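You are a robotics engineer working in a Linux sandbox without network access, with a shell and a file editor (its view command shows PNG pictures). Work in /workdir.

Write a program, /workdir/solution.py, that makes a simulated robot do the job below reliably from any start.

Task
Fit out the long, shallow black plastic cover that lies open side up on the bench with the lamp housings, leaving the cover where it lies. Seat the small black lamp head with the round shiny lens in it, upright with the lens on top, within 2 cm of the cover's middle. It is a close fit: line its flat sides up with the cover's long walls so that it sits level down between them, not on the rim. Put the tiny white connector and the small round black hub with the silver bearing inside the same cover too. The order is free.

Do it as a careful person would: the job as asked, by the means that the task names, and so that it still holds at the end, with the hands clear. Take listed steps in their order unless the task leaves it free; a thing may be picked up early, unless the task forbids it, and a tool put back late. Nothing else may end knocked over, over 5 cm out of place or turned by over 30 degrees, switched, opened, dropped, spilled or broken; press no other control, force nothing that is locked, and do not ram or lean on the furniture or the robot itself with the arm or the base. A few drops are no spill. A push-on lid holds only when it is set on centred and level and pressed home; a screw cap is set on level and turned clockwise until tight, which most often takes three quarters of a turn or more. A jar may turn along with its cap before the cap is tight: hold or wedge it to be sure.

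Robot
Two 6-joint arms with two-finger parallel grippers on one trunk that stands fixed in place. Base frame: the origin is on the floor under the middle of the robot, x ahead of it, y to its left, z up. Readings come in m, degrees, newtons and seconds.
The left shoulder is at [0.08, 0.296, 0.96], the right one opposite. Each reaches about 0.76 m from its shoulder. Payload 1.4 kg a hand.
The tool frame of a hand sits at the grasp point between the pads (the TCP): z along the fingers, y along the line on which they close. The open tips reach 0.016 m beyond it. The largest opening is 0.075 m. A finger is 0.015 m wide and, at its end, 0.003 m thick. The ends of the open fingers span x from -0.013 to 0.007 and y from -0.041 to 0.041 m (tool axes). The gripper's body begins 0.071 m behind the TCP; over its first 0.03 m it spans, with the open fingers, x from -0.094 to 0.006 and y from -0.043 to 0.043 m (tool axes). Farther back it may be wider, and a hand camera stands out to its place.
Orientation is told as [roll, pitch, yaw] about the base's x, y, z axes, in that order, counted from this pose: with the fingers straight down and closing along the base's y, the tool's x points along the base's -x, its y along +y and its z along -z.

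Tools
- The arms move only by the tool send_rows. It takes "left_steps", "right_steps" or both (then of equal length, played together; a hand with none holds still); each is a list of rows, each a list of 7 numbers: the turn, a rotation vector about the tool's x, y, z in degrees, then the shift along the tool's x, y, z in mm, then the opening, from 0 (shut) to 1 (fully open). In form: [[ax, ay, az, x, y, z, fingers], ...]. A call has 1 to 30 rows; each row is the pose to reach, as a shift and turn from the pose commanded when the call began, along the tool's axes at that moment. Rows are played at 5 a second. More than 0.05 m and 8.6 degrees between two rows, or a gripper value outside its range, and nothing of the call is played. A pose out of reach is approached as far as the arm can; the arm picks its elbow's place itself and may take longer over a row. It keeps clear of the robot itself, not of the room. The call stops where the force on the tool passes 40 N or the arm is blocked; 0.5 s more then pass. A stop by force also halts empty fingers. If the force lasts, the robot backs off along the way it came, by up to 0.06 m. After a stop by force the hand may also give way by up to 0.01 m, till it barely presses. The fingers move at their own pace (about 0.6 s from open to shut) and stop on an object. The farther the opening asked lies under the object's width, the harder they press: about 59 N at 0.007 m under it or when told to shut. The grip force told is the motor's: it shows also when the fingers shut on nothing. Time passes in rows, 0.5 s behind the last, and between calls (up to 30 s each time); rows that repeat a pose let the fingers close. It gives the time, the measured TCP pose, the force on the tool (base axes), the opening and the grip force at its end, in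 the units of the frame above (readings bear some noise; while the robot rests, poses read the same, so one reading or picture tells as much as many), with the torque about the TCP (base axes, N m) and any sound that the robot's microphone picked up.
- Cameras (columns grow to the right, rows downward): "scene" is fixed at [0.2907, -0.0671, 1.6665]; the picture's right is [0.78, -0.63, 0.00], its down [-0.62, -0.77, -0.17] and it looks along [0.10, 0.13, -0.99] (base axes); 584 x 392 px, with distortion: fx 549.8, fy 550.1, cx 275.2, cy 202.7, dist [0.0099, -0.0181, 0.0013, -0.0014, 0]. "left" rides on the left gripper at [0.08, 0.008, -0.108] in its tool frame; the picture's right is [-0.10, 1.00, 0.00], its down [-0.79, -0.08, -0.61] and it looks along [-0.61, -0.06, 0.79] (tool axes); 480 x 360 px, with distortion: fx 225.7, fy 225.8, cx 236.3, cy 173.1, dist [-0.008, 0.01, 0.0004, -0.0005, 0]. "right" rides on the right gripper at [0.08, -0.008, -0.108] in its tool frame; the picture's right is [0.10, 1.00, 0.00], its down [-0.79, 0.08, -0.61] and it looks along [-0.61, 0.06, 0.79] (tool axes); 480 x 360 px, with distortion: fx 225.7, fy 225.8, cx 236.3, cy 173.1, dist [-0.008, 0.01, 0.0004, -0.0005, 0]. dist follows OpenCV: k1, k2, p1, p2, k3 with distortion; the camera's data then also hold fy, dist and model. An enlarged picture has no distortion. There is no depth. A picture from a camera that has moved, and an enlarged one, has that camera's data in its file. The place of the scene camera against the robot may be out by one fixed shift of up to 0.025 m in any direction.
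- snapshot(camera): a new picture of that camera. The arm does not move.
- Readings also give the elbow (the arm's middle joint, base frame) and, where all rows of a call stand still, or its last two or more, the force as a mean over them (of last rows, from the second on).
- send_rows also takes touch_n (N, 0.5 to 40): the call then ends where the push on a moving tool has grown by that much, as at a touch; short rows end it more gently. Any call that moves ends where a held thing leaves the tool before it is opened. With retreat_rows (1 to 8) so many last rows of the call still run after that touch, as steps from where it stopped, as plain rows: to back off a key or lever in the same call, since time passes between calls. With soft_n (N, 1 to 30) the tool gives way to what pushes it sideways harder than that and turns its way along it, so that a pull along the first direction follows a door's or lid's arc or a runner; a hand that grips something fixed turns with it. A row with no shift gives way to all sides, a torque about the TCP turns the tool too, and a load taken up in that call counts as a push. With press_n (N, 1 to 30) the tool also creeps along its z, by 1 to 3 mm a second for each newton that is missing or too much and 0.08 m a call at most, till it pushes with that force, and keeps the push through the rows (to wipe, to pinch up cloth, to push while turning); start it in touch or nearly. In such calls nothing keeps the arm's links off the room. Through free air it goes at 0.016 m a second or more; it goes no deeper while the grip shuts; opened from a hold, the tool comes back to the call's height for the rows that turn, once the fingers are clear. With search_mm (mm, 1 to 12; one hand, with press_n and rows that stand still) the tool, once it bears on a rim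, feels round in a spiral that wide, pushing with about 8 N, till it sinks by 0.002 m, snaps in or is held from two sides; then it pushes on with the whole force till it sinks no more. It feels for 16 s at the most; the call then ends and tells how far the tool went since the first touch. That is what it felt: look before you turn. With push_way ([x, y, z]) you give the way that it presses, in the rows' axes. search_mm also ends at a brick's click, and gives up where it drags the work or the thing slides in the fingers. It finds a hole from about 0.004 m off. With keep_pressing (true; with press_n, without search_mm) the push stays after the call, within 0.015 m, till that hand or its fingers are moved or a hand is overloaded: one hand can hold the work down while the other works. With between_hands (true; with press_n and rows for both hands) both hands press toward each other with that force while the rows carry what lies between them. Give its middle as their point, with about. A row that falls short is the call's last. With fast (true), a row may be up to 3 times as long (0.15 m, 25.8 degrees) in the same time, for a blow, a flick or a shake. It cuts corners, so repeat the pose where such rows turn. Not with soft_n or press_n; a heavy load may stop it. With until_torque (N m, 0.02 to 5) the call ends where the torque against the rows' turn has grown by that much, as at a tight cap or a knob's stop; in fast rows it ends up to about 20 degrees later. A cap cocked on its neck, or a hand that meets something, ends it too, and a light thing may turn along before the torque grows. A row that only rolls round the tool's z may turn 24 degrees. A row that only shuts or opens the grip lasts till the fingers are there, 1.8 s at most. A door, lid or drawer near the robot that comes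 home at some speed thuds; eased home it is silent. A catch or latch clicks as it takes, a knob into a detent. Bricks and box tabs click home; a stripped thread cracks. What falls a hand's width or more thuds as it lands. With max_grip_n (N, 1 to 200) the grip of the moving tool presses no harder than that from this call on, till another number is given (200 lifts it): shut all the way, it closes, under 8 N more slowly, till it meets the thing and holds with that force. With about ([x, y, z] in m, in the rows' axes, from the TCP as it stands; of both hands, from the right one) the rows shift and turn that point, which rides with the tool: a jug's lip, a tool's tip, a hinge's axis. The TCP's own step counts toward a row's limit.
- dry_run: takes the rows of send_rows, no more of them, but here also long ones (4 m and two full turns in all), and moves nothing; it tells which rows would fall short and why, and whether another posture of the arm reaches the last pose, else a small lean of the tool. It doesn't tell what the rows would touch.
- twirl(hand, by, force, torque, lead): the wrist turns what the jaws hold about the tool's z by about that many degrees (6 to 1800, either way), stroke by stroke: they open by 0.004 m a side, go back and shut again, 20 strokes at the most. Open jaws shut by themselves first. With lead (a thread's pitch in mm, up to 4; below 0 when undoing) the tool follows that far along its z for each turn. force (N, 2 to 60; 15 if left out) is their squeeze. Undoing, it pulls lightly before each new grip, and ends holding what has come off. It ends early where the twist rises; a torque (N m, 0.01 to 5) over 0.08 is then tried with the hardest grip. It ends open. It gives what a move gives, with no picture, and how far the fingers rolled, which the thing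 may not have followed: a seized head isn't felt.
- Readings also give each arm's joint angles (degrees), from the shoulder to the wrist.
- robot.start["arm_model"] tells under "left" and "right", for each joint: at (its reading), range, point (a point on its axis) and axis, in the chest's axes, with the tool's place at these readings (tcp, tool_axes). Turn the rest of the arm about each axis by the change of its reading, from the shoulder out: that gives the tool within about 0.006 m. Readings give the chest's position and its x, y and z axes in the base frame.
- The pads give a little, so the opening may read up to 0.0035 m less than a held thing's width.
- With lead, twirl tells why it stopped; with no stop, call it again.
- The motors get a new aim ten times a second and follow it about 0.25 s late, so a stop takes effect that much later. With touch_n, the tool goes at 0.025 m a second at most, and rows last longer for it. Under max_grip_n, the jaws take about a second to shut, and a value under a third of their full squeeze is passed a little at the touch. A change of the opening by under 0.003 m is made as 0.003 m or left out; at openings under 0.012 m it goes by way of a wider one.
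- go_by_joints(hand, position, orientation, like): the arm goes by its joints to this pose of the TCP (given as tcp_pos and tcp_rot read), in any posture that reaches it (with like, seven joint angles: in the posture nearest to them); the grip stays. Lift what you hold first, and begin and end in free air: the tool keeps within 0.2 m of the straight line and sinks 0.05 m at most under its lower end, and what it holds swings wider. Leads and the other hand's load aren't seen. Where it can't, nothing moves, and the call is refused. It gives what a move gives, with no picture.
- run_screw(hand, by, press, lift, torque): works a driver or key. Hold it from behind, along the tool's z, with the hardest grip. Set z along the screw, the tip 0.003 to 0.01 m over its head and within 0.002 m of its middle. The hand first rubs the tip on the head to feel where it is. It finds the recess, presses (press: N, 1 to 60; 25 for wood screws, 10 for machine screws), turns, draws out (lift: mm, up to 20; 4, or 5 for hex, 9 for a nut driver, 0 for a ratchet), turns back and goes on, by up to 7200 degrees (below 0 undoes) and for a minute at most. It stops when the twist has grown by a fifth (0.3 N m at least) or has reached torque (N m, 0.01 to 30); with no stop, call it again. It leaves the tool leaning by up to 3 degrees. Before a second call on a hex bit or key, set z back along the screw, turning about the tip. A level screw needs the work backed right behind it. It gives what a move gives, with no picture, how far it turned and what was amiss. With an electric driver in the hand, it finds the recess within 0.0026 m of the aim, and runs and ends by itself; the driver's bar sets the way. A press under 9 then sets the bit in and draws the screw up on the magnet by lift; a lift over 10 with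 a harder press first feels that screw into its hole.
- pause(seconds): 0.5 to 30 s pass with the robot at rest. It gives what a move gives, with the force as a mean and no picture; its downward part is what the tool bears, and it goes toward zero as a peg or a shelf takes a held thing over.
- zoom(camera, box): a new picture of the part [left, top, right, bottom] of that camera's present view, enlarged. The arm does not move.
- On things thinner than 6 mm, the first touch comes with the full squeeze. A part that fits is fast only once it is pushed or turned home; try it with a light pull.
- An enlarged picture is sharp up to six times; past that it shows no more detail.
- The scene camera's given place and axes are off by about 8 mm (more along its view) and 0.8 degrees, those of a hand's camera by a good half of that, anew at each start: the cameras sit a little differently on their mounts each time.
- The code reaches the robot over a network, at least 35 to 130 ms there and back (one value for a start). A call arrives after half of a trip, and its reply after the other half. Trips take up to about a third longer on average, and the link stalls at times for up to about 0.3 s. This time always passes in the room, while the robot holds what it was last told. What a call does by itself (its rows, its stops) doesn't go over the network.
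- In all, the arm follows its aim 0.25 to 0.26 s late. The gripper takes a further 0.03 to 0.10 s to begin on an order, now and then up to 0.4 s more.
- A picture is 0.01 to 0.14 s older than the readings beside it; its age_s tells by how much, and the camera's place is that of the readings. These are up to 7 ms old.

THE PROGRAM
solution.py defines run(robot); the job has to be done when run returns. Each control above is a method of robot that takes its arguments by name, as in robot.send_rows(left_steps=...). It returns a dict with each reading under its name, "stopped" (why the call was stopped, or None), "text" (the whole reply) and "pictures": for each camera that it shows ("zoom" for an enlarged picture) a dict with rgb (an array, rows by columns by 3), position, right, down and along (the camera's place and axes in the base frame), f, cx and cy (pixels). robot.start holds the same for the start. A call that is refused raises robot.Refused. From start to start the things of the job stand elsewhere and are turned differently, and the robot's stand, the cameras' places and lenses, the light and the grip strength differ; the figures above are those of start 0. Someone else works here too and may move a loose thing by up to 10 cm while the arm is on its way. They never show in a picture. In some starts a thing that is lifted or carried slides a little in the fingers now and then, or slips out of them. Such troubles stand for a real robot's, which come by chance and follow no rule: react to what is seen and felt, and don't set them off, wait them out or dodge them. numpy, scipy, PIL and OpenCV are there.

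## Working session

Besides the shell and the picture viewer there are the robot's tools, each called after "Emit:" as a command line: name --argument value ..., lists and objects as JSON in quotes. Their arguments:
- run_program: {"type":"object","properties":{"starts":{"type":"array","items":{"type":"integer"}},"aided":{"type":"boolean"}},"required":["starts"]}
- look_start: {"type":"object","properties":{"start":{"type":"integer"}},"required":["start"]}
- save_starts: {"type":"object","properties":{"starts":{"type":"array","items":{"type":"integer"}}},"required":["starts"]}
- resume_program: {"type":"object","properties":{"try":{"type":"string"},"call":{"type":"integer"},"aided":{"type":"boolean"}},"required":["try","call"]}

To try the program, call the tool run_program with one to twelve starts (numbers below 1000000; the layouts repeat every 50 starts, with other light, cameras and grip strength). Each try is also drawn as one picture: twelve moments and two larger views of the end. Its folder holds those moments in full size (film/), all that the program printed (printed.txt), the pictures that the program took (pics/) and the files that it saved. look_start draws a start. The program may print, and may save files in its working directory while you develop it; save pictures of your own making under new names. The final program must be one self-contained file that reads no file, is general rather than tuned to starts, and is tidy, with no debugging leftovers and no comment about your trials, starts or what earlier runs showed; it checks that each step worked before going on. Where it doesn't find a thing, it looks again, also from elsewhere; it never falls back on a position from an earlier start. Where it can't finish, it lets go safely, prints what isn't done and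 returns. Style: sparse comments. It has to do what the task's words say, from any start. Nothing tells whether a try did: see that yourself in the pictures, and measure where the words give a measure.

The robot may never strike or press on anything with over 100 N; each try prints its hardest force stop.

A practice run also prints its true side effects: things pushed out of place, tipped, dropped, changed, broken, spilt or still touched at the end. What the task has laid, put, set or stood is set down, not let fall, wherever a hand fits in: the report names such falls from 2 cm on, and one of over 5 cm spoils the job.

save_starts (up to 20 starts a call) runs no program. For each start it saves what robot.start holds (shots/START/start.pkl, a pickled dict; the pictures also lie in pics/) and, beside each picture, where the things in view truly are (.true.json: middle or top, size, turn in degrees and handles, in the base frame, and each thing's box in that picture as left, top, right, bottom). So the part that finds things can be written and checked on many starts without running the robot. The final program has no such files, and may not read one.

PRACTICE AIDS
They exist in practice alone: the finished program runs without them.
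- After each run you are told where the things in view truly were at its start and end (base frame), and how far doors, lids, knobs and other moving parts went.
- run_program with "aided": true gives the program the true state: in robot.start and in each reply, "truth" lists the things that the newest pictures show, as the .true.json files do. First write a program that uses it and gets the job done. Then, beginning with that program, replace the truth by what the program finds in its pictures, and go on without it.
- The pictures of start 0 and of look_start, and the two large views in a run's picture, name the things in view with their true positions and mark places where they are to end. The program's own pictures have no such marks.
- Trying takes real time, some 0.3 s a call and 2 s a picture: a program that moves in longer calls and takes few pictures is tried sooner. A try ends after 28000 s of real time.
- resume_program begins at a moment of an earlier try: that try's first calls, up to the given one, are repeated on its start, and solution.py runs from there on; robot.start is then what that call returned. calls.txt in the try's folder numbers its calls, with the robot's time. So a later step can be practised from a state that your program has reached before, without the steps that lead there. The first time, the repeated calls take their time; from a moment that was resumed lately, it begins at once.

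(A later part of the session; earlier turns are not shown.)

```bash
cd /workdir && ls && cat build.sh && grep -n "17 \* MM" -B25 -A12 src/f_scene.py
```

```text
__pycache__
build.sh
dev
kin.py
log.txt
mont.py
pics
runs
shots
solution.py
src
src_016
start0
v
#!/bin/bash
cd /workdir
if [ "$1" = final ]; then cat src/[a-y]_*.py > solution.py; else cat src/[a-z]_*.py > solution.py; fi
python -m py_compile solution.py && wc -l solution.py
49-        """How a part comes to lie that is let go at T in the cover."""
50-        x, y, _ = self.in_cover(T)[:3, 3]
51-        if name == "hub" and x < 30 * MM:
52-            # It is too wide for the floor beside the rib, and leans on it.
53-            leaning = turn([-np.sign(y) * 18 * DEG, 0, 0])
54-            return self.things["cover"] @ pose(leaning, (x, np.sign(y) * 11 * MM, 10 * MM))
55-        if name == "lamp" and abs(y) < 22 * MM:
56-            lean = np.clip(lean_by_lens(y), 4 * DEG, 20 * DEG)
57-            level = upright(x, np.sign(y) * (4 * MM - lean * 9 * MM), yaw_of(self.in_cover(T)), RIB)
58-            return self.things["cover"] @ nudged(level, (-np.sign(y) * lean, 0, 0, 0, 0, 0))
59-        return aloft(T, {"connector": FLOOR, "hub": RING, "lamp": RIB}[name])
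60-
61-    def is_done(self, name):
62-        if name not in self.things or not self.is_inside(self.things[name]):
63-            return False
64-        T = self.in_cover(self.things[name])
65-        x, y, z = T[:3, 3]
66-        if name == "lamp":
67-            square = abs(wrapped(yaw_of(T), np.pi / 2)) < 7 * DEG
68-            tilts = tilt_of(T), lean_by_lens(apply(T, (0, 0, 53 * MM))[1])
69-            level = max(tilts[0], np.mean(tilts)) < self.level_enough
70-            return abs(x) < 16 * MM and abs(y) < 7 * MM and 8 * MM < z < 18.5 * MM and level and square
71-        # Until the lamp head is in, the others have to leave room for it.
72-        lamp_is_in = "lamp" in self.things and self.is_inside(self.things["lamp"])
73-        if name == "hub":
74:            return z < 21 * MM and abs(y) < 17 * MM and (lamp_is_in or not -37 * MM < x < 54 * MM)
75-        beside_rib = z < 10 * MM and abs(y) > 8 * MM
76-        return z < RING - MM and (lamp_is_in or beside_rib or not -34 * MM < x < 48 * MM)
77-
78-    def is_loose(self, name):
79-        """Whether a part lies in or on the cover, where it need not be level."""
80-        return name != "cover" and "cover" in self.things and np.all(
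81-            abs(self.in_cover(self.things[name])[:2, 3]) < np.add((100 * MM, 35 * MM), GRIPS[name].width / 2 - 3 * MM))
82-
83-    def leeway(self, name, times=1):
84-        """How far a thing may be from where it was last seen."""
85-        cov = NEARLY[name] + spread(across=3 * (times - 1))
86-        return cov + askew(name, 2 * times, 1.5) + spread(tilt=2) if self.is_loose(name) else cov
```

```bash
cd /workdir && sed -i 's/return z < 21 \* MM and abs(y) < 17 \* MM and (lamp_is_in/return z < 21 * MM and abs(y) < 20 * MM and (lamp_is_in/' src/f_scene.py && grep -n "def is_inside" -A8 src/f_scene.py && grep -n 'z < 21 \* MM' src/f_scene.py && ./build.sh final && awk 'length>120' solution.py | wc -l && grep -n -i -E "debug|truth|trial|open\(|imwrite|pickle" solution.py; sed -n 1,400p solution.py
```

```text
40:    def is_inside(self, T):
41-        return "cover" in self.things and np.all(abs(self.in_cover(T)[:2, 3]) < (95 * MM, 30 * MM))
42-
43-    def overhang(self, side):
44-        """The share of the cover's one long half that juts over the mat's edge, where a load would tip it."""
45-        points = [(x, side * y, 0) for x in (-80, -40, 0, 40, 80) for y in (10, 20, 30)]
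46-        return 1 - COARSE.read(self.bench.mat, apply(self.things["cover"], np.multiply(points, MM))).mean()
47-
48-    def settled(self, name, T):
74:            return z < 21 * MM and abs(y) < 20 * MM and (lamp_is_in or not -37 * MM < x < 54 * MM)
1654 solution.py
0
513:        trials = np.r_[[best], random.multivariate_normal(best, scatter, count * len(best))]
514:        scores = score(nudged(T, trials @ basis.T), blur * MM)
515:        order = np.argsort(0.5 * np.square(trials).sum(1) - trust * scores)
516:        best, elite = trials[order[0]], trials[order[:6 * len(best)]]
"""Seats the lamp head in the open cover and puts the hub and the connector in beside it.

The scene camera maps the bench and finds the parts. A hand camera finds its own true
pose in that map from the bench's speckle, and steers the hand by what it sees.
"""
from collections import namedtuple
from copy import copy
from functools import cached_property
from itertools import pairwise

import cv2
import numpy as np
from scipy.spatial import ConvexHull
from scipy.spatial.transform import Rotation

MM = 0.001
DEG = np.pi / 180
BENCH = 0.75
FLOOR, RIB, RING, RIM = 3 * MM, 13 * MM, 17 * MM, 22 * MM
FULL_OPENING = 75 * MM
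SIDE = {"left": 1, "right": -1}


class Setback(Exception):
    """A step did not go as planned: look again and plan anew."""


# ---------------------------------------------------------------- geometry

def pose(rotation=None, position=(0, 0, 0)):
    T = np.eye(4)
    if rotation is not None:
        T[:3, :3] = rotation
    T[:3, 3] = position
    return T


def turn(vector):
    return Rotation.from_rotvec(vector).as_matrix()


def turn_between(A, B):
    """Rotation vector from pose A to pose B, in base axes."""
    return Rotation.from_matrix(B[:3, :3] @ A[:3, :3].T).as_rotvec()


def inverse(T):
    return np.linalg.inv(T)


def apply(T, points):
    return np.asarray(points) @ T[:3, :3].T + T[:3, 3]


def shifted(T, shift):
    return pose(T[:3, :3], T[:3, 3] + shift)


def raised(T, height):
    return shifted(T, (0, 0, height))


def aloft(T, height):
    """T moved straight up or down to that height over the bench."""
    return raised(T, BENCH + height - T[2, 3])


def nudged(T, twists):
    """T turned about its own origin and shifted by each twist (turn, shift), in base axes."""
    twists = np.asarray(twists)
    out = np.tile(np.eye(4), twists.shape[:-1] + (1, 1))
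    out[..., :3, :3] = turn(twists[..., :3]) @ T[:3, :3]
    out[..., :3, 3] = T[:3, 3] + twists[..., 3:]
    return out


def between(A, B, share):
    return nudged(A, share * np.r_[turn_between(A, B), B[:3, 3] - A[:3, 3]])


def upright(x, y, yaw, z=BENCH):
    return pose(turn([0, 0, yaw]), (x, y, z))


def yaw_of(T):
    return np.arctan2(T[1, 0] - T[0, 1], T[0, 0] + T[1, 1])


def tilt_of(T):
    return np.arccos(np.clip(T[2, 2], -1, 1))


def wrapped(angle, period=2 * np.pi):
    return (angle + period / 2) % period - period / 2


def distance(A, B):
    return np.linalg.norm(A[:3, 3] - B[:3, 3])


def first(pair):
    return pair[0]


def second(pair):
    return pair[1]


def skew(v):
    return np.cross(np.eye(3), v)


def spread(tilt=0.0, yaw=0.0, across=0.0, height=0.0):
    """Covariance of a twist, from standard deviations in degrees and mm."""
    return np.diag(np.square([tilt * DEG, tilt * DEG, yaw * DEG, across * MM, across * MM, height * MM]))


def recentred(cov, arm):
    """The same uncertainty told about a point that lies `arm` away."""
    A = np.eye(6)
    A[3:, :3] = -skew(arm)
    return A @ cov @ A.T


FINGERS_DOWN = np.diag([-1.0, 1.0, -1.0])


def tool_pose(position, heading, lean, roll=0.0):
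    """The fingers point down, leaning by `lean` toward `heading`, and close across that."""
    return pose(Rotation.from_euler("xyz", [roll, -lean, heading]).as_matrix() @ FINGERS_DOWN, position)


def angles_of(T):
    return Rotation.from_matrix(T[:3, :3] @ FINGERS_DOWN).as_euler("xyz")


# ---------------------------------------------------------------- arm kinematics

SHOULDER_OFFSET, UPPER_ARM, FOREARM, WRIST = 0.02, 0.264, 0.2522, 0.074
TCP_FROM_WRIST = np.array([0.044, 0.0, 0.1663])


def arm_base(hand):
    return np.array([0.06, 0.3 * SIDE[hand], 0.96])


def joints_for(hand, T):
    """Azimuth, shoulder, elbow, wrist pitch, swing and roll for a tool pose, and the arm's span."""
    wrist = T[:3, 3] - T[:3, :3] @ TCP_FROM_WRIST - arm_base(hand)
    azimuth = np.arctan2(wrist[1], wrist[0])
    local = turn([0, 0, -azimuth]) @ T[:3, :3] @ FINGERS_DOWN
    pitch, swing, roll = Rotation.from_matrix(local).as_euler("YXZ")
    out = np.hypot(wrist[0], wrist[1]) - SHOULDER_OFFSET + WRIST * np.sin(pitch)
    up = wrist[2] + WRIST * np.cos(pitch)
    span = np.hypot(out, up)
    at_shoulder = np.arccos(np.clip((UPPER_ARM**2 + span**2 - FOREARM**2) / (2 * UPPER_ARM * span), -1, 1))
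    at_elbow = np.arccos(np.clip((UPPER_ARM**2 + FOREARM**2 - span**2) / (2 * UPPER_ARM * FOREARM), -1, 1))
    shoulder, elbow = np.arctan2(up, out) + at_shoulder, np.pi - at_elbow
    return np.array([azimuth, shoulder, elbow, pitch + shoulder - elbow, swing, roll]), span


def pose_for(hand, joints):
    azimuth, shoulder, elbow, bend, swing, roll = joints
    pitch = bend - shoulder + elbow
    out = UPPER_ARM * np.cos(shoulder) + FOREARM * np.cos(shoulder - elbow) - WRIST * np.sin(pitch)
    up = UPPER_ARM * np.sin(shoulder) + FOREARM * np.sin(shoulder - elbow) - WRIST * np.cos(pitch)
    about = turn([0, 0, azimuth])
    R = about @ Rotation.from_euler("YXZ", [pitch, swing, roll]).as_matrix() @ FINGERS_DOWN
    return pose(R, arm_base(hand) + about @ [out + SHOULDER_OFFSET, 0, up] + R @ TCP_FROM_WRIST)


def strain(hand, T):
    """0 for an easy posture, 1 at the edge of what the arm does well, more beyond it."""
    (_, _, elbow, bend, swing, roll), span = joints_for(hand, T)
    return max(0.0, (span - 0.46) / 0.04, (elbow / DEG - 135) / 18, (bend / DEG + 4) / 12,
               (abs(swing) / DEG - 35) / 30, (abs(roll) / DEG - 60) / 48)


# ---------------------------------------------------------------- shapes (in mm)

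def circle(radius, x=0.0, n=16):
    a = np.arange(n) * 2 * np.pi / n
    return np.c_[x + radius * np.cos(a), radius * np.sin(a)]


def oblong(half_x, half_y, corner=0.0, n=2, x=0.0):
    """A rectangle whose corners are cut (n = 2) or rounded (n > 2)."""
    quarters = enumerate([(1, 1), (-1, 1), (-1, -1), (1, -1)])
    return np.array([(x + sx * (half_x - corner) + corner * np.cos(a), sy * (half_y - corner) + corner * np.sin(a))
                     for k, (sx, sy) in quarters for a in (k + np.linspace(0, 1, n)) * np.pi / 2])


def at_height(outline, z):
    return np.c_[outline, np.full(len(outline), z)]


# An edge's sign is 1 where its inside is lighter, -1 where it is darker. It counts only
# while the cosine between its normal and the way to the camera is in the range `seen`.
Edge = namedtuple("Edge", "start end sign normal seen", defaults=(0, (0, 0, 0), (-1, 1)))


def loop(outline, z, sign=0, seen=(-2, 2)):
    points = at_height(outline, z)
    return [Edge(a, b, sign, (0, 0, 1), seen) for a, b in zip(points, np.roll(points, -1, 0))]


def contours(outline, low, high):
    """The upright edges of a regular prism, which count only where they are its silhouette."""
    corners = zip(at_height(outline, low), at_height(outline, high))
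    sides = np.roll(outline, -1, 0) - outline
    sides /= np.linalg.norm(sides, axis=1, keepdims=True)
    normals, limit = at_height(np.roll(sides, 1, 0) - sides, 0), np.sin(np.pi / len(outline))
    return [Edge(a, b, 0, n / np.linalg.norm(n), (-limit, limit)) for (a, b), n in zip(corners, normals)]


def prism(outline, low, high):
    return np.r_[at_height(outline, low), at_height(outline, high)]


class Shape:
    """Edges to match in a picture, and convex solids that hide what lies behind them."""

    def __init__(self, edges, solids, piece=14, white=False):
        self.white = white
        cut = []
        for edge in edges:
            length = np.linalg.norm(edge.end - edge.start)
            if length > 0.5:
                points = np.linspace(edge.start, edge.end, max(1, round(length / piece)) + 1) * MM
                cut += [((p, q), *edge[2:]) for p, q in pairwise(points)]
        self.edges, self.signs, self.normals, self.seen = (np.array([part[k] for part in cut]) for k in range(4))
        self.solids = [points * MM for points in solids]
        self.faces = [np.unique(ConvexHull(points).equations.round(6), axis=0) for points in self.solids]

    def hides(self, T, points, eye):
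        points, eye = apply(inverse(T), points), apply(inverse(T), eye)
        rays = (eye - points) / np.linalg.norm(eye - points, axis=1, keepdims=True)
        hidden = np.zeros(len(points), bool)
        for faces in self.faces:
            rate = rays @ faces[:, :3].T + 1e-12
            meet = -(points @ faces[:, :3].T + faces[:, 3] + 0.2 * MM) / rate
            hidden |= np.where(rate < 0, meet, 0).max(1) < np.where(rate > 0, meet, np.inf).min(1)
        return hidden


FROM_ABOVE = (0.3, 2)


def cover_shape():
    outer, inner = oblong(100, 35, 21, 4), oblong(97, 32, 18, 4)
    ring, post, rib = circle(20, 60), circle(4.8, -70, 8), oblong(50, 1, x=-15)
    edges = (loop(outer, 21.3) + loop(oblong(97.5, 32.5, 18.5, 4), 21.7, -1) + loop(ring, 17, 1)
             + loop(circle(16, 60), 17, -1) + loop(post, 18, 1) + loop(rib, 13, 1))
    walls = [prism(np.array([outer[k], outer[k - 1], inner[k - 1], inner[k]]), 0, 20.5) for k in range(len(outer))]
    return Shape(edges, walls + [prism(ring, 0, 17), prism(post, 0, 18)])


def lamp_shape():
    body, ends, bezel = oblong(27.9, 27.9, 4.9), oblong(23, 23), circle(25, n=20)
    edges = (loop(ends, 0) + loop(body, 5) + contours(body, 5, 45) * 2 + loop(body, 45) + loop(bezel, 56)
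             + contours(bezel, 50, 56) + loop(circle(20.6, n=20), 51.5, 1, FROM_ABOVE))
    return Shape(edges, [np.r_[prism(body, 5, 45), prism(ends, 0, 50)]])


def hub_shape():
    flange, body, bearing, bore = circle(20), circle(15.3), circle(11), circle(3.8, n=8)
    sides = contours(flange, 0, 7.5) + contours(body, 7.5, 22) + contours(bearing, 22, 28.7)
    edges = (loop(flange, 0, -1) + loop(flange, 7.5) + loop(body, 22) + loop(bearing, 28.7)
             + (sides + loop(bearing, 28.7, 1, FROM_ABOVE)) * 2 + loop(bore, 28.7, -1, (0.92, 2)) * 4)
    return Shape(edges, [prism(flange, 0, 7.5), prism(body, 0, 22), prism(bearing, 0, 28.7)])


def connector_shape():
    return Shape([], [prism(oblong(8.5, 6), 0, 6)])


def hand_shape(opening):
    edges, solids = [], []
    for side in (-1, 1):
        def point(thickness, z, x=6.0):
            return np.array([x, side * (opening / MM / 2 + thickness), z])
        outline = [point(0.3, -14), point(0, 15.5), point(1.8, 15.5), point(6.2, -10.8), point(23.2, -52.8)]
        edges += [Edge(a, b) for a, b in pairwise(outline)] + [Edge(outline[1], outline[2])] * 3
        solids.append(np.array(outline + [point(0, -53), point(0, 15.5, -3), point(0, -53, -75), point(23, -53, -75)]))
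    return Shape(edges, solids + [prism(oblong(50, opening / MM / 2 + 30, x=-44), -100, -53)], piece=9)


SHAPES = {"cover": cover_shape(), "lamp": lamp_shape(), "hub": hub_shape(), "connector": connector_shape()}
CONNECTOR_ON_SIDE = prism(oblong(8.5, 3), 0, 12) * MM


# ---------------------------------------------------------------- pictures

def blurred(image, sigma):
    return cv2.GaussianBlur(image, (0, 0), sigma)


def disc(radius):
    return cv2.getStructuringElement(cv2.MORPH_ELLIPSE, (2 * int(radius) + 1,) * 2)


class View:
    """A picture without distortion, and the pose of the camera that took it."""

    def __init__(self, rgb, f, centre, T, times=1):
        self.rgb, self.f, self.centre, self.T = rgb.astype(np.float32), f, np.asarray(centre), T
        self.size, self.times = rgb.shape[1::-1], times
        self.light = np.log(self.rgb @ np.full(3, 1 / 3, np.float32) + 8)
        self.doubt = spread()
        self.slopes = {}

    @classmethod
    def of(cls, picture):
        axes = Rotation.from_matrix(np.c_[picture["right"], picture["down"], picture["along"]]).as_matrix()
        rgb, f, cx, cy = picture["rgb"], picture["f"], picture["cx"] - 0.5, picture["cy"] - 0.5
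        if "dist" in picture:
            lens, ideal = (np.array([[f, 0, cx], [0, fy, cy], [0, 0, 1]]) for fy in (picture.get("fy", f), f))
            maps = cv2.initUndistortRectifyMap(lens, np.array(picture["dist"], float), None, ideal,
                                               rgb.shape[1::-1], cv2.CV_32FC1)
            rgb = cv2.remap(rgb, *maps, cv2.INTER_CUBIC, borderMode=cv2.BORDER_REPLICATE)
        return cls(rgb, f, (cx, cy), pose(axes, picture["position"]))

    @property
    def eye(self):
        return self.T[:3, 3]

    def project(self, points):
        local = apply(inverse(self.T), points)
        return local[..., :2] / np.maximum(local[..., 2:], 0.01) * self.f + self.centre

    def shows(self, points, margin=2):
        pixels = self.project(points)
        return np.all((pixels > margin) & (pixels < np.subtract(self.size, 1 + margin)), axis=-1)

    def rays(self, pixels):
        return np.insert((pixels - self.centre) / self.f, 2, 1, axis=-1) @ self.T[:3, :3].T

    def on_level(self, pixels, z):
        rays = self.rays(pixels)
        return self.eye + rays * (z - self.eye[2]) / np.minimum(rays[..., 2:], -1e-3)

    def homography(self, z):
        """From (x, y) on the level plane at height z to pixels."""
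        back = inverse(self.T)[:3]
        lens = np.array([[self.f, 0, self.centre[0]], [0, self.f, self.centre[1]], [0, 0, 1]])
        return lens @ np.c_[back[:, 0], back[:, 1], back[:, 2] * z + back[:, 3]]

    @cached_property
    def whiteness(self):
        """Like the light, but less for what is yellowish, such as the bench's wood."""
        red, _, blue = cv2.split(np.log(self.rgb + 8))
        return blue - 2.5 * np.maximum(red - blue, 0)

    def slope(self, sigma, white):
        sigma = 0.7 * 1.5 ** int(np.clip(round(np.log(sigma / 0.7) / np.log(1.5)), 0, 6))
        if (sigma, white) not in self.slopes:
            soft = blurred(self.whiteness if white else self.light, sigma)
            parts = [cv2.Sobel(soft, -1, *order, scale=sigma / 8) for order in ((1, 0), (0, 1))]
            self.slopes[sigma, white] = cv2.merge(parts)
        return self.slopes[sigma, white]

    def silhouette(self, shape, T):
        mask = np.zeros(self.size[::-1], np.uint8)
        for solid in shape.solids:
            cv2.fillConvexPoly(mask, cv2.convexHull(self.project(apply(T, solid)).round().astype(np.int32)), 1)
        return mask


def tints(rgb):
    """How much more blue than yellow, and more green than red, a colour is."""
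    red, green, blue = cv2.split(np.log(rgb + 8))
    return blue - (red + green) / 2, green - red


def zoom(robot, camera, box):
    return View.of(robot.zoom(camera=camera, box=[int(v) for v in box])["pictures"]["zoom"])


def close_up(robot, camera, view, shape, T, margin):
    """An enlarged picture of a thing that `view` shows, or the view itself if there is no gain."""
    pixels = view.project(apply(T, np.concatenate(shape.solids)))
    pad = margin * view.f / distance(view.T, T)
    ends = np.array([pixels.min(0) - pad, pixels.max(0) + pad]) / view.times
    size = np.array(view.size) / view.times
    half = np.maximum((ends[1] - ends[0]) / size, 1 / 6).max() * size / 2
    if half[0] > 0.48 * size[0]:
        return view
    middle = np.clip(ends.mean(0), half, size - half)
    near = zoom(robot, camera, [*(middle - half), *(middle + half)])
    near.T, near.doubt = view.T, view.doubt
    return near


def stitched(whole, tiles, times):
    """One sharp picture from enlarged parts, each brought to the exposure of the whole."""
    size, f, centre = np.multiply(whole.size, times), whole.f * times, (whole.centre + 0.5) * times - 0.5
    coarse = cv2.resize(whole.rgb, size)
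    total, weight = coarse * 1e-3, np.full(size[::-1], 1e-3, np.float32)
    for tile in tiles:
        scale = f / tile.f
```

Emit:
run_program --starts '[531,604,611,618,625,637]' --aided false

```text
start 531: the program ran to its end; ended at 284 s after 244 calls; force stops 0; side effects: none; picture: runs/040_start531/film.png
truly, at the start (base frame, m): lamp head middle [0.468, -0.061, 0.778], turned -144.0 degrees; black yoke cover middle [0.637, -0.009, 0.761], turned 173.0 degrees; dropped connector middle [0.426, -0.02, 0.753], turned 171.0 degrees; red-dot spindle hub middle [0.553, 0.143, 0.761], turned 76.0 degrees; insulating tape middle [0.417, 0.148, 0.759], turned 45.0 degrees; red-dot hub bearing middle [0.553, 0.143, 0.775], slid to 0.0 (shut 0.0, open 0.007)
truly, at the end (base frame, m): lamp head middle [0.634, -0.004, 0.791], turned -97.0 degrees; black yoke cover middle [0.638, -0.009, 0.761], turned 173.0 degrees; dropped connector middle [0.614, -0.028, 0.757], turned 105.0 degrees; red-dot spindle hub middle [0.685, -0.002, 0.771], turned 120.0 degrees; black lamp housing middle [0.665, 0.529, 0.845], turned 55.0 degrees
truly, parts that move: red-dot hub bearing slides from 0 (shut) to 7 (open) mm: 0 at the start, 0 to 0 on the way, 0 at the end
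done

start 604: the program ran to its end; ended at 294 s after 260 calls; force stops 0; side effects: none; picture: runs/040_start604/film.png
truly, at the start (base frame, m): lamp head middle [0.455, 0.007, 0.778], turned -143.0 degrees; black yoke cover middle [0.511, -0.134, 0.761], turned -145.0 degrees; dropped connector middle [0.425, -0.047, 0.753], turned 145.0 degrees; red-dot spindle hub middle [0.553, 0.22, 0.761], turned 45.0 degrees; insulating tape middle [0.347, 0.148, 0.759], turned 45.0 degrees; red-dot hub bearing middle [0.553, 0.22, 0.775], slid to 0.0 (shut 0.0, open 0.007); black lamp housing middle [0.678, 0.131, 0.845], turned 31.0 degrees
truly, at the end (base frame, m): lamp head middle [0.506, -0.131, 0.791], turned -145.0 degrees; black yoke cover middle [0.511, -0.134, 0.761], turned -145.0 degrees; dropped connector middle [0.542, -0.094, 0.757], turned 123.0 degrees; red-dot spindle hub middle [0.556, -0.119, 0.77], turned 54.0 degrees
truly, parts that move: red-dot hub bearing slides from 0 (shut) to 7 (open) mm: 0 at the start, 0 to 0 on the way, 0 at the end
the lamp is not where it was
done

start 611: the program ran to its end; ended at 250 s after 228 calls; force stops 0; side effects: none; picture: runs/040_start611/film.png
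truly, at the start (base frame, m): lamp head middle [0.431, 0.083, 0.778], turned 56.0 degrees; black yoke cover middle [0.513, -0.084, 0.761], turned 136.0 degrees; dropped connector middle [0.347, -0.09, 0.75], turned 26.0 degrees; red-dot spindle hub middle [0.503, 0.056, 0.761], turned 37.0 degrees; insulating tape middle [0.347, 0.148, 0.759], turned 45.0 degrees; red-dot hub bearing middle [0.503, 0.056, 0.775], slid to 0.0 (shut 0.0, open 0.007); black lamp housing middle [0.678, 0.131, 0.845], turned 31.0 degrees
truly, at the end (base frame, m): lamp head middle [0.504, -0.082, 0.791], turned -44.0 degrees; black yoke cover middle [0.513, -0.084, 0.761], turned 136.0 degrees; dropped connector middle [0.563, -0.104, 0.757], turned 53.0 degrees; red-dot spindle hub middle [0.535, -0.124, 0.77], turned 16.0 degrees; black lamp housing middle [0.595, 0.529, 0.845], turned 55.0 degrees
truly, parts that move: red-dot hub bearing slides from 0 (shut) to 7 (open) mm: 0 at the start, 0 to 0 on the way, 0 at the end
done

start 618: the program ran to its end; ended at 333 s after 308 calls; force stops 0; side effects: none; picture: runs/040_start618/film.png
truly, at the start (base frame, m): lamp head middle [0.309, 0.052, 0.778], turned -158.0 degrees; black yoke cover middle [0.515, -0.115, 0.761], turned 14.0 degrees; dropped connector middle [0.358, -0.053, 0.753], turned 5.0 degrees; red-dot spindle hub middle [0.419, 0.087, 0.761], turned -67.0 degrees; insulating tape middle [0.347, 0.148, 0.759], turned 45.0 degrees; red-dot hub bearing middle [0.419, 0.087, 0.775], slid to 0.0 (shut 0.0, open 0.007); black lamp housing middle [0.678, 0.131, 0.845], turned 31.0 degrees
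truly, at the end (base frame, m): lamp head middle [0.522, -0.106, 0.791], turned 104.0 degrees; black yoke cover middle [0.515, -0.114, 0.761], turned 15.0 degrees; dropped connector middle [0.465, -0.11, 0.757], turned -51.0 degrees; red-dot spindle hub middle [0.48, -0.138, 0.77], turned 159.0 degrees
truly, parts that move: red-dot hub bearing slides from 0 (shut) to 7 (open) mm: 0 at the start, 0 to 0 on the way, 0 at the end
done

start 625: the program ran to its end; ended at 433 s after 358 calls; force stops 0; side effects: none; picture: runs/040_start625/film.png
truly, at the start (base frame, m): lamp head middle [0.367, 0.02, 0.778], turned -55.0 degrees; black yoke cover middle [0.563, -0.081, 0.761], turned -147.0 degrees; dropped connector middle [0.404, -0.022, 0.753], turned 93.0 degrees; red-dot spindle hub middle [0.461, 0.16, 0.761], turned 25.0 degrees; insulating tape middle [0.347, 0.148, 0.759], turned 45.0 degrees; red-dot hub bearing middle [0.461, 0.16, 0.775], slid to 0.0 (shut 0.0, open 0.007); black lamp housing middle [0.678, 0.131, 0.845], turned 31.0 degrees
truly, at the end (base frame, m): lamp head middle [0.556, -0.078, 0.791], turned -147.0 degrees; black yoke cover middle [0.563, -0.08, 0.761], turned -147.0 degrees; dropped connector middle [0.534, -0.083, 0.757], turned -51.0 degrees; red-dot spindle hub middle [0.593, -0.044, 0.77], turned -71.0 degrees; insulating tape middle [0.347, 0.148, 0.759], turned 45.0 degrees
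truly, parts that move: red-dot hub bearing slides from 0 (shut) to 7 (open) mm: 0 at the start, 0 to 0 on the way, 0 at the end
the fingers do not get down to the connector
the fingers do not get down to the connector
the hub is not where it was
the lamp is not in the hand
done

start 637: the program ran to its end; ended at 329 s after 323 calls; force stops 0; side effects: none; picture: runs/040_start637/film.png
truly, at the start (base frame, m): lamp head middle [0.46, -0.018, 0.778], turned -42.0 degrees; black yoke cover middle [0.597, 0.051, 0.761], turned 155.0 degrees; dropped connector middle [0.264, 0.098, 0.753], turned -84.0 degrees; red-dot spindle hub middle [0.405, 0.282, 0.761], turned 45.0 degrees; insulating tape middle [0.347, 0.219, 0.759], turned 45.0 degrees; red-dot hub bearing middle [0.405, 0.282, 0.775], slid to 0.0 (shut 0.0, open 0.007); black lamp housing middle [0.678, 0.202, 0.845], turned 31.0 degrees
truly, at the end (base frame, m): lamp head middle [0.587, 0.048, 0.791], turned -25.0 degrees; black yoke cover middle [0.595, 0.05, 0.761], turned 155.0 degrees; red-dot spindle hub middle [0.631, 0.018, 0.77], turned 6.0 degrees; black lamp housing middle [0.595, 0.6, 0.845], turned 55.0 degrees; insulating tape middle [0.347, 0.219, 0.759], turned 45.0 degrees
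truly, parts that move: red-dot hub bearing slides from 0 (shut) to 7 (open) mm: 0 at the start, 0 to 0 on the way, 0 at the end
the lamp is not in the hand
done
```

View /workdir/runs/040_start637/film.png

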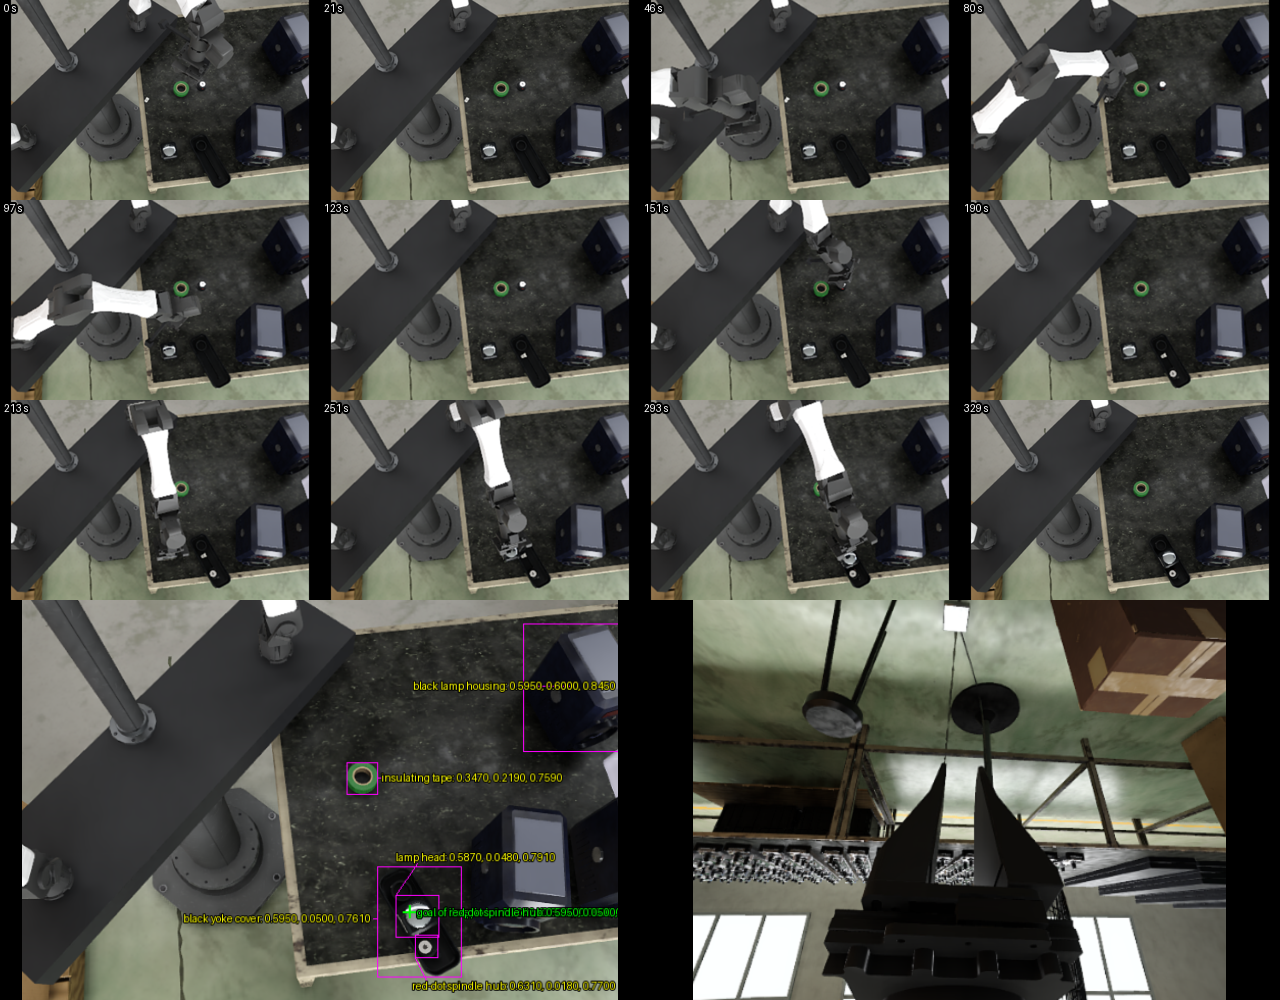

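```bash
cd /workdir && ls runs/040_start637 runs/040_start637/film && ls runs/040_start637/pics | tail -8 && cat runs/040_start637/printed.txt | head -20
```

```text
runs/040_start637:
calls.txt
film
film.png
pics
printed.txt
solution.py

runs/040_start637/film:
00_0s.png
01_21s.png
02_46s.png
03_80s.png
04_97s.png
05_123s.png
06_151s.png
07_190s.png
08_213s.png
09_251s.png
10_293s.png
11_329s.png
352_zoom.json
352_zoom.png
353_zoom.json
353_zoom.png
354_zoom.json
354_zoom.png
355_zoom.json
355_zoom.png
the lamp is not in the hand
done
```

Emit:
run_program --starts '[40,41,42,43,44,45,46,47,48,49]' --aided false

```text
start 40: the program ran to its end; ended at 318 s after 311 calls; force stops 0; side effects: none; picture: runs/041_start40/film.png
truly, at the start (base frame, m): lamp head middle [0.331, 0.078, 0.778], turned 160.0 degrees; black yoke cover middle [0.532, -0.026, 0.761], turned 70.0 degrees; dropped connector middle [0.399, 0.032, 0.753], turned 178.0 degrees; red-dot spindle hub middle [0.574, 0.271, 0.761], turned 125.0 degrees; insulating tape middle [0.382, 0.184, 0.759], turned 45.0 degrees; red-dot hub bearing middle [0.574, 0.271, 0.775], slid to 0.0 (shut 0.0, open 0.007); black lamp housing middle [0.713, 0.167, 0.845], turned 31.0 degrees
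truly, at the end (base frame, m): lamp head middle [0.528, -0.02, 0.791], turned 161.0 degrees; black yoke cover middle [0.531, -0.026, 0.761], turned 71.0 degrees; dropped connector middle [0.499, -0.068, 0.757], turned 163.0 degrees; red-dot spindle hub middle [0.53, -0.071, 0.77], turned 139.0 degrees; black lamp housing middle [0.63, 0.564, 0.845], turned 55.0 degrees; insulating tape middle [0.382, 0.184, 0.759], turned 45.0 degrees
truly, parts that move: red-dot hub bearing slides from 0 (shut) to 7 (open) mm: 0 at the start, 0 to 0 on the way, 0 at the end
done

start 41: the program ran to its end; ended at 288 s after 254 calls; force stops 0; side effects: none; picture: runs/041_start41/film.png
truly, at the start (base frame, m): lamp head middle [0.417, 0.052, 0.778], turned 32.0 degrees; black yoke cover middle [0.535, -0.052, 0.761], turned 43.0 degrees; dropped connector middle [0.341, -0.052, 0.753], turned 173.0 degrees; red-dot spindle hub middle [0.445, 0.142, 0.761], turned -167.0 degrees; insulating tape middle [0.346, 0.148, 0.759], turned 45.0 degrees; red-dot hub bearing middle [0.445, 0.142, 0.775], slid to 0.0 (shut 0.0, open 0.007); black lamp housing middle [0.677, 0.131, 0.845], turned 31.0 degrees
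truly, at the end (base frame, m): lamp head middle [0.536, -0.042, 0.791], turned 43.0 degrees; black yoke cover middle [0.534, -0.052, 0.761], turned 44.0 degrees; dropped connector middle [0.49, -0.075, 0.757], turned 136.0 degrees; red-dot spindle hub middle [0.512, -0.09, 0.771], turned 145.0 degrees; black lamp housing middle [0.594, 0.529, 0.845], turned 55.0 degrees; insulating tape middle [0.346, 0.148, 0.759], turned 45.0 degrees
truly, parts that move: red-dot hub bearing slides from 0 (shut) to 7 (open) mm: 0 at the start, 0 to 0 on the way, 0 at the end
the connector is not where it was
done

start 42: the program ran to its end; ended at 257 s after 228 calls; force stops 0; side effects: none; picture: runs/041_start42/film.png
truly, at the start (base frame, m): lamp head middle [0.412, 0.074, 0.778], turned -63.0 degrees; black yoke cover middle [0.549, -0.081, 0.761], turned -142.0 degrees; dropped connector middle [0.44, 0.129, 0.753], turned -86.0 degrees; red-dot spindle hub middle [0.63, 0.094, 0.761], turned -123.0 degrees; insulating tape middle [0.382, 0.184, 0.759], turned 45.0 degrees; red-dot hub bearing middle [0.63, 0.094, 0.775], slid to 0.0 (shut 0.0, open 0.007); black lamp housing middle [0.713, 0.167, 0.845], turned 31.0 degrees
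truly, at the end (base frame, m): lamp head middle [0.543, -0.083, 0.791], turned -55.0 degrees; black yoke cover middle [0.551, -0.083, 0.761], turned -145.0 degrees; dropped connector middle [0.598, -0.067, 0.757], turned -42.0 degrees; red-dot spindle hub middle [0.579, -0.047, 0.771], turned -167.0 degrees; black lamp housing middle [0.63, 0.564, 0.845], turned 55.0 degrees; insulating tape middle [0.382, 0.184, 0.759], turned 45.0 degrees
truly, parts that move: red-dot hub bearing slides from 0 (shut) to 7 (open) mm: 0 at the start, 0 to 0 on the way, 0 at the end
done

start 43: the program ran to its end; ended at 244 s after 238 calls; force stops 0; side effects: none; picture: runs/041_start43/film.png
truly, at the start (base frame, m): lamp head middle [0.31, 0.009, 0.778], turned 153.0 degrees; black yoke cover middle [0.469, -0.11, 0.761], turned 63.0 degrees; dropped connector middle [0.423, -0.016, 0.753], turned -80.0 degrees; red-dot spindle hub middle [0.479, 0.238, 0.761], turned -145.0 degrees; insulating tape middle [0.347, 0.148, 0.759], turned 45.0 degrees; red-dot hub bearing middle [0.479, 0.238, 0.775], slid to 0.0 (shut 0.0, open 0.007); black lamp housing middle [0.678, 0.131, 0.845], turned 31.0 degrees
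truly, at the end (base frame, m): lamp head middle [0.468, -0.102, 0.791], turned 152.0 degrees; black yoke cover middle [0.469, -0.11, 0.761], turned 63.0 degrees; dropped connector middle [0.432, -0.146, 0.757], turned 160.0 degrees; red-dot spindle hub middle [0.463, -0.154, 0.77], turned -154.0 degrees; insulating tape middle [0.347, 0.148, 0.759], turned 45.0 degrees
truly, parts that move: red-dot hub bearing slides from 0 (shut) to 7 (open) mm: 0 at the start, 0 to 0 on the way, 0 at the end
done

start 44: the program ran to its end; ended at 246 s after 244 calls; force stops 0; side effects: none; picture: runs/041_start44/film.png
truly, at the start (base frame, m): lamp head middle [0.301, 0.037, 0.778], turned -83.0 degrees; black yoke cover middle [0.558, -0.04, 0.761], turned -151.0 degrees; dropped connector middle [0.482, 0.041, 0.753], turned -28.0 degrees; red-dot spindle hub middle [0.514, 0.235, 0.761], turned -47.0 degrees; insulating tape middle [0.347, 0.148, 0.759], turned 45.0 degrees; red-dot hub bearing middle [0.514, 0.235, 0.775], slid to 0.0 (shut 0.0, open 0.007); black lamp housing middle [0.678, 0.131, 0.845], turned 31.0 degrees
truly, at the end (base frame, m): lamp head middle [0.553, -0.037, 0.791], turned -152.0 degrees; black yoke cover middle [0.558, -0.04, 0.761], turned -151.0 degrees; dropped connector middle [0.527, -0.037, 0.757], turned -53.0 degrees; red-dot spindle hub middle [0.59, -0.006, 0.77], turned -20.0 degrees; black lamp housing middle [0.595, 0.529, 0.845], turned 55.0 degrees; insulating tape middle [0.347, 0.148, 0.759], turned 45.0 degrees
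truly, parts that move: red-dot hub bearing slides from 0 (shut) to 7 (open) mm: 0 at the start, 0 to 0 on the way, 0 at the end
done

start 45: the program ran to its end; ended at 294 s after 247 calls; force stops 0; side effects: none; picture: runs/041_start45/film.png
truly, at the start (base frame, m): lamp head middle [0.483, 0.061, 0.778], turned -90.0 degrees; black yoke cover middle [0.461, -0.103, 0.761], turned 49.0 degrees; dropped connector middle [0.337, -0.055, 0.753], turned -166.0 degrees; red-dot spindle hub middle [0.407, 0.17, 0.761], turned 80.0 degrees; red-dot hub bearing middle [0.407, 0.17, 0.775], slid to 0.0 (shut 0.0, open 0.007); insulating tape middle [0.276, 0.148, 0.759], turned 45.0 degrees; black lamp housing middle [0.607, 0.131, 0.845], turned 31.0 degrees; black lamp housing middle [0.524, 0.529, 0.845], turned 55.0 degrees; black lamp housing middle [0.749, 0.273, 0.845], turned 36.0 degrees
truly, at the end (base frame, m): lamp head middle [0.461, -0.093, 0.791], turned -40.0 degrees; black yoke cover middle [0.46, -0.103, 0.761], turned 50.0 degrees; dropped connector middle [0.417, -0.13, 0.757], turned 145.0 degrees; red-dot spindle hub middle [0.443, -0.145, 0.77], turned 92.0 degrees; black lamp housing middle [0.524, 0.529, 0.845], turned 55.0 degrees; insulating tape middle [0.276, 0.148, 0.759], turned 45.0 degrees
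truly, parts that move: red-dot hub bearing slides from 0 (shut) to 7 (open) mm: 0 at the start, 0 to 0 on the way, 0 at the end
the connector is not where it was
done

start 46: the program ran to its end; ended at 283 s after 249 calls; force stops 0; side effects: none; picture: runs/041_start46/film.png
truly, at the start (base frame, m): lamp head middle [0.47, 0.119, 0.778], turned -179.0 degrees; black yoke cover middle [0.472, -0.069, 0.761], turned 158.0 degrees; dropped connector middle [0.375, -0.114, 0.752], turned 12.0 degrees; red-dot spindle hub middle [0.362, 0.137, 0.761], turned -48.0 degrees; red-dot hub bearing middle [0.362, 0.137, 0.775], slid to 0.0 (shut 0.0, open 0.007); insulating tape middle [0.311, 0.184, 0.759], turned 45.0 degrees; black lamp housing middle [0.642, 0.167, 0.845], turned 31.0 degrees
truly, at the end (base frame, m): lamp head middle [0.469, -0.061, 0.791], turned 158.0 degrees; black yoke cover middle [0.472, -0.068, 0.761], turned 158.0 degrees; dropped connector middle [0.512, -0.102, 0.757], turned 68.0 degrees; red-dot spindle hub middle [0.517, -0.073, 0.771], turned -72.0 degrees; black lamp housing middle [0.559, 0.564, 0.845], turned 55.0 degrees; insulating tape middle [0.311, 0.184, 0.759], turned 45.0 degrees
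truly, parts that move: red-dot hub bearing slides from 0 (shut) to 7 (open) mm: 0 at the start, 0 to 0 on the way, 0 at the end
the hub is not where it was
done

start 47: the program ran to its end; ended at 566 s after 568 calls; force stops 0; side effects: none; picture: runs/041_start47/film.png
truly, at the start (base frame, m): lamp head middle [0.315, 0.108, 0.778], turned 179.0 degrees; black yoke cover middle [0.47, 0.117, 0.761], turned -52.0 degrees; dropped connector middle [0.391, 0.064, 0.753], turned -62.0 degrees; red-dot spindle hub middle [0.528, 0.187, 0.761], turned 42.0 degrees; insulating tape middle [0.346, 0.219, 0.759], turned 45.0 degrees; red-dot hub bearing middle [0.528, 0.187, 0.775], slid to 0.0 (shut 0.0, open 0.007); black lamp housing middle [0.677, 0.202, 0.845], turned 31.0 degrees
truly, at the end (base frame, m): lamp head middle [0.468, 0.104, 0.791], turned -143.0 degrees; black yoke cover middle [0.468, 0.115, 0.761], turned -53.0 degrees; dropped connector middle [0.425, 0.144, 0.757], turned 37.0 degrees; red-dot spindle hub middle [0.451, 0.16, 0.77], turned 51.0 degrees; insulating tape middle [0.346, 0.219, 0.759], turned 45.0 degrees; black lamp housing middle [0.594, 0.6, 0.845], turned 55.0 degrees; red-dot hub bearing middle [0.455, 0.163, 0.784], slid to 0.0 (shut 0.0, open 0.007)
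truly, parts that move: red-dot hub bearing slides from 0 (shut) to 7 (open) mm: 0 at the start, 0 to 0 on the way, 0 at the end
the fingers do not get down to the connector
the connector is not where it was
the left hand does not get to its place
done

start 48: the program ran to its end; ended at 382 s after 395 calls; force stops 0; side effects: none; picture: runs/041_start48/film.png
truly, at the start (base frame, m): lamp head middle [0.458, 0.052, 0.778], turned 78.0 degrees; black yoke cover middle [0.586, 0.013, 0.761], turned 43.0 degrees; dropped connector middle [0.323, 0.015, 0.752], turned -128.0 degrees; red-dot spindle hub middle [0.508, 0.224, 0.761], turned -103.0 degrees; insulating tape middle [0.417, 0.148, 0.759], turned 45.0 degrees; red-dot hub bearing middle [0.508, 0.224, 0.775], slid to 0.0 (shut 0.0, open 0.007)
truly, at the end (base frame, m): lamp head middle [0.586, 0.021, 0.791], turned 43.0 degrees; black yoke cover middle [0.586, 0.014, 0.761], turned 43.0 degrees; dropped connector middle [0.537, -0.004, 0.757], turned -47.0 degrees; red-dot spindle hub middle [0.561, -0.028, 0.77], turned -82.0 degrees; black lamp housing middle [0.665, 0.529, 0.845], turned 55.0 degrees
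truly, parts that move: red-dot hub bearing slides from 0 (shut) to 7 (open) mm: 0 at the start, 0 to 0 on the way, 0 at the end
the lamp is not where it was
done

start 49: the program ran to its end; ended at 254 s after 227 calls; force stops 0; side effects: none; picture: runs/041_start49/film.png
truly, at the start (base frame, m): lamp head middle [0.262, 0.07, 0.778], turned 20.0 degrees; black yoke cover middle [0.443, -0.079, 0.761], turned -161.0 degrees; dropped connector middle [0.344, 0.089, 0.753], turned 99.0 degrees; red-dot spindle hub middle [0.53, 0.068, 0.761], turned -92.0 degrees; insulating tape middle [0.311, 0.184, 0.759], turned 45.0 degrees; red-dot hub bearing middle [0.53, 0.068, 0.775], slid to 0.0 (shut 0.0, open 0.007); black lamp housing middle [0.642, 0.167, 0.845], turned 31.0 degrees
truly, at the end (base frame, m): lamp head middle [0.436, -0.088, 0.791], turned -71.0 degrees; black yoke cover middle [0.444, -0.079, 0.761], turned -161.0 degrees; dropped connector middle [0.485, -0.048, 0.757], turned 110.0 degrees; red-dot spindle hub middle [0.488, -0.079, 0.77], turned -150.0 degrees; black lamp housing middle [0.559, 0.564, 0.845], turned 55.0 degrees; insulating tape middle [0.311, 0.184, 0.759], turned 45.0 degrees
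truly, parts that move: red-dot hub bearing slides from 0 (shut) to 7 (open) mm: 0 at the start, 0 to 0 on the way, 0 at the end
done
```

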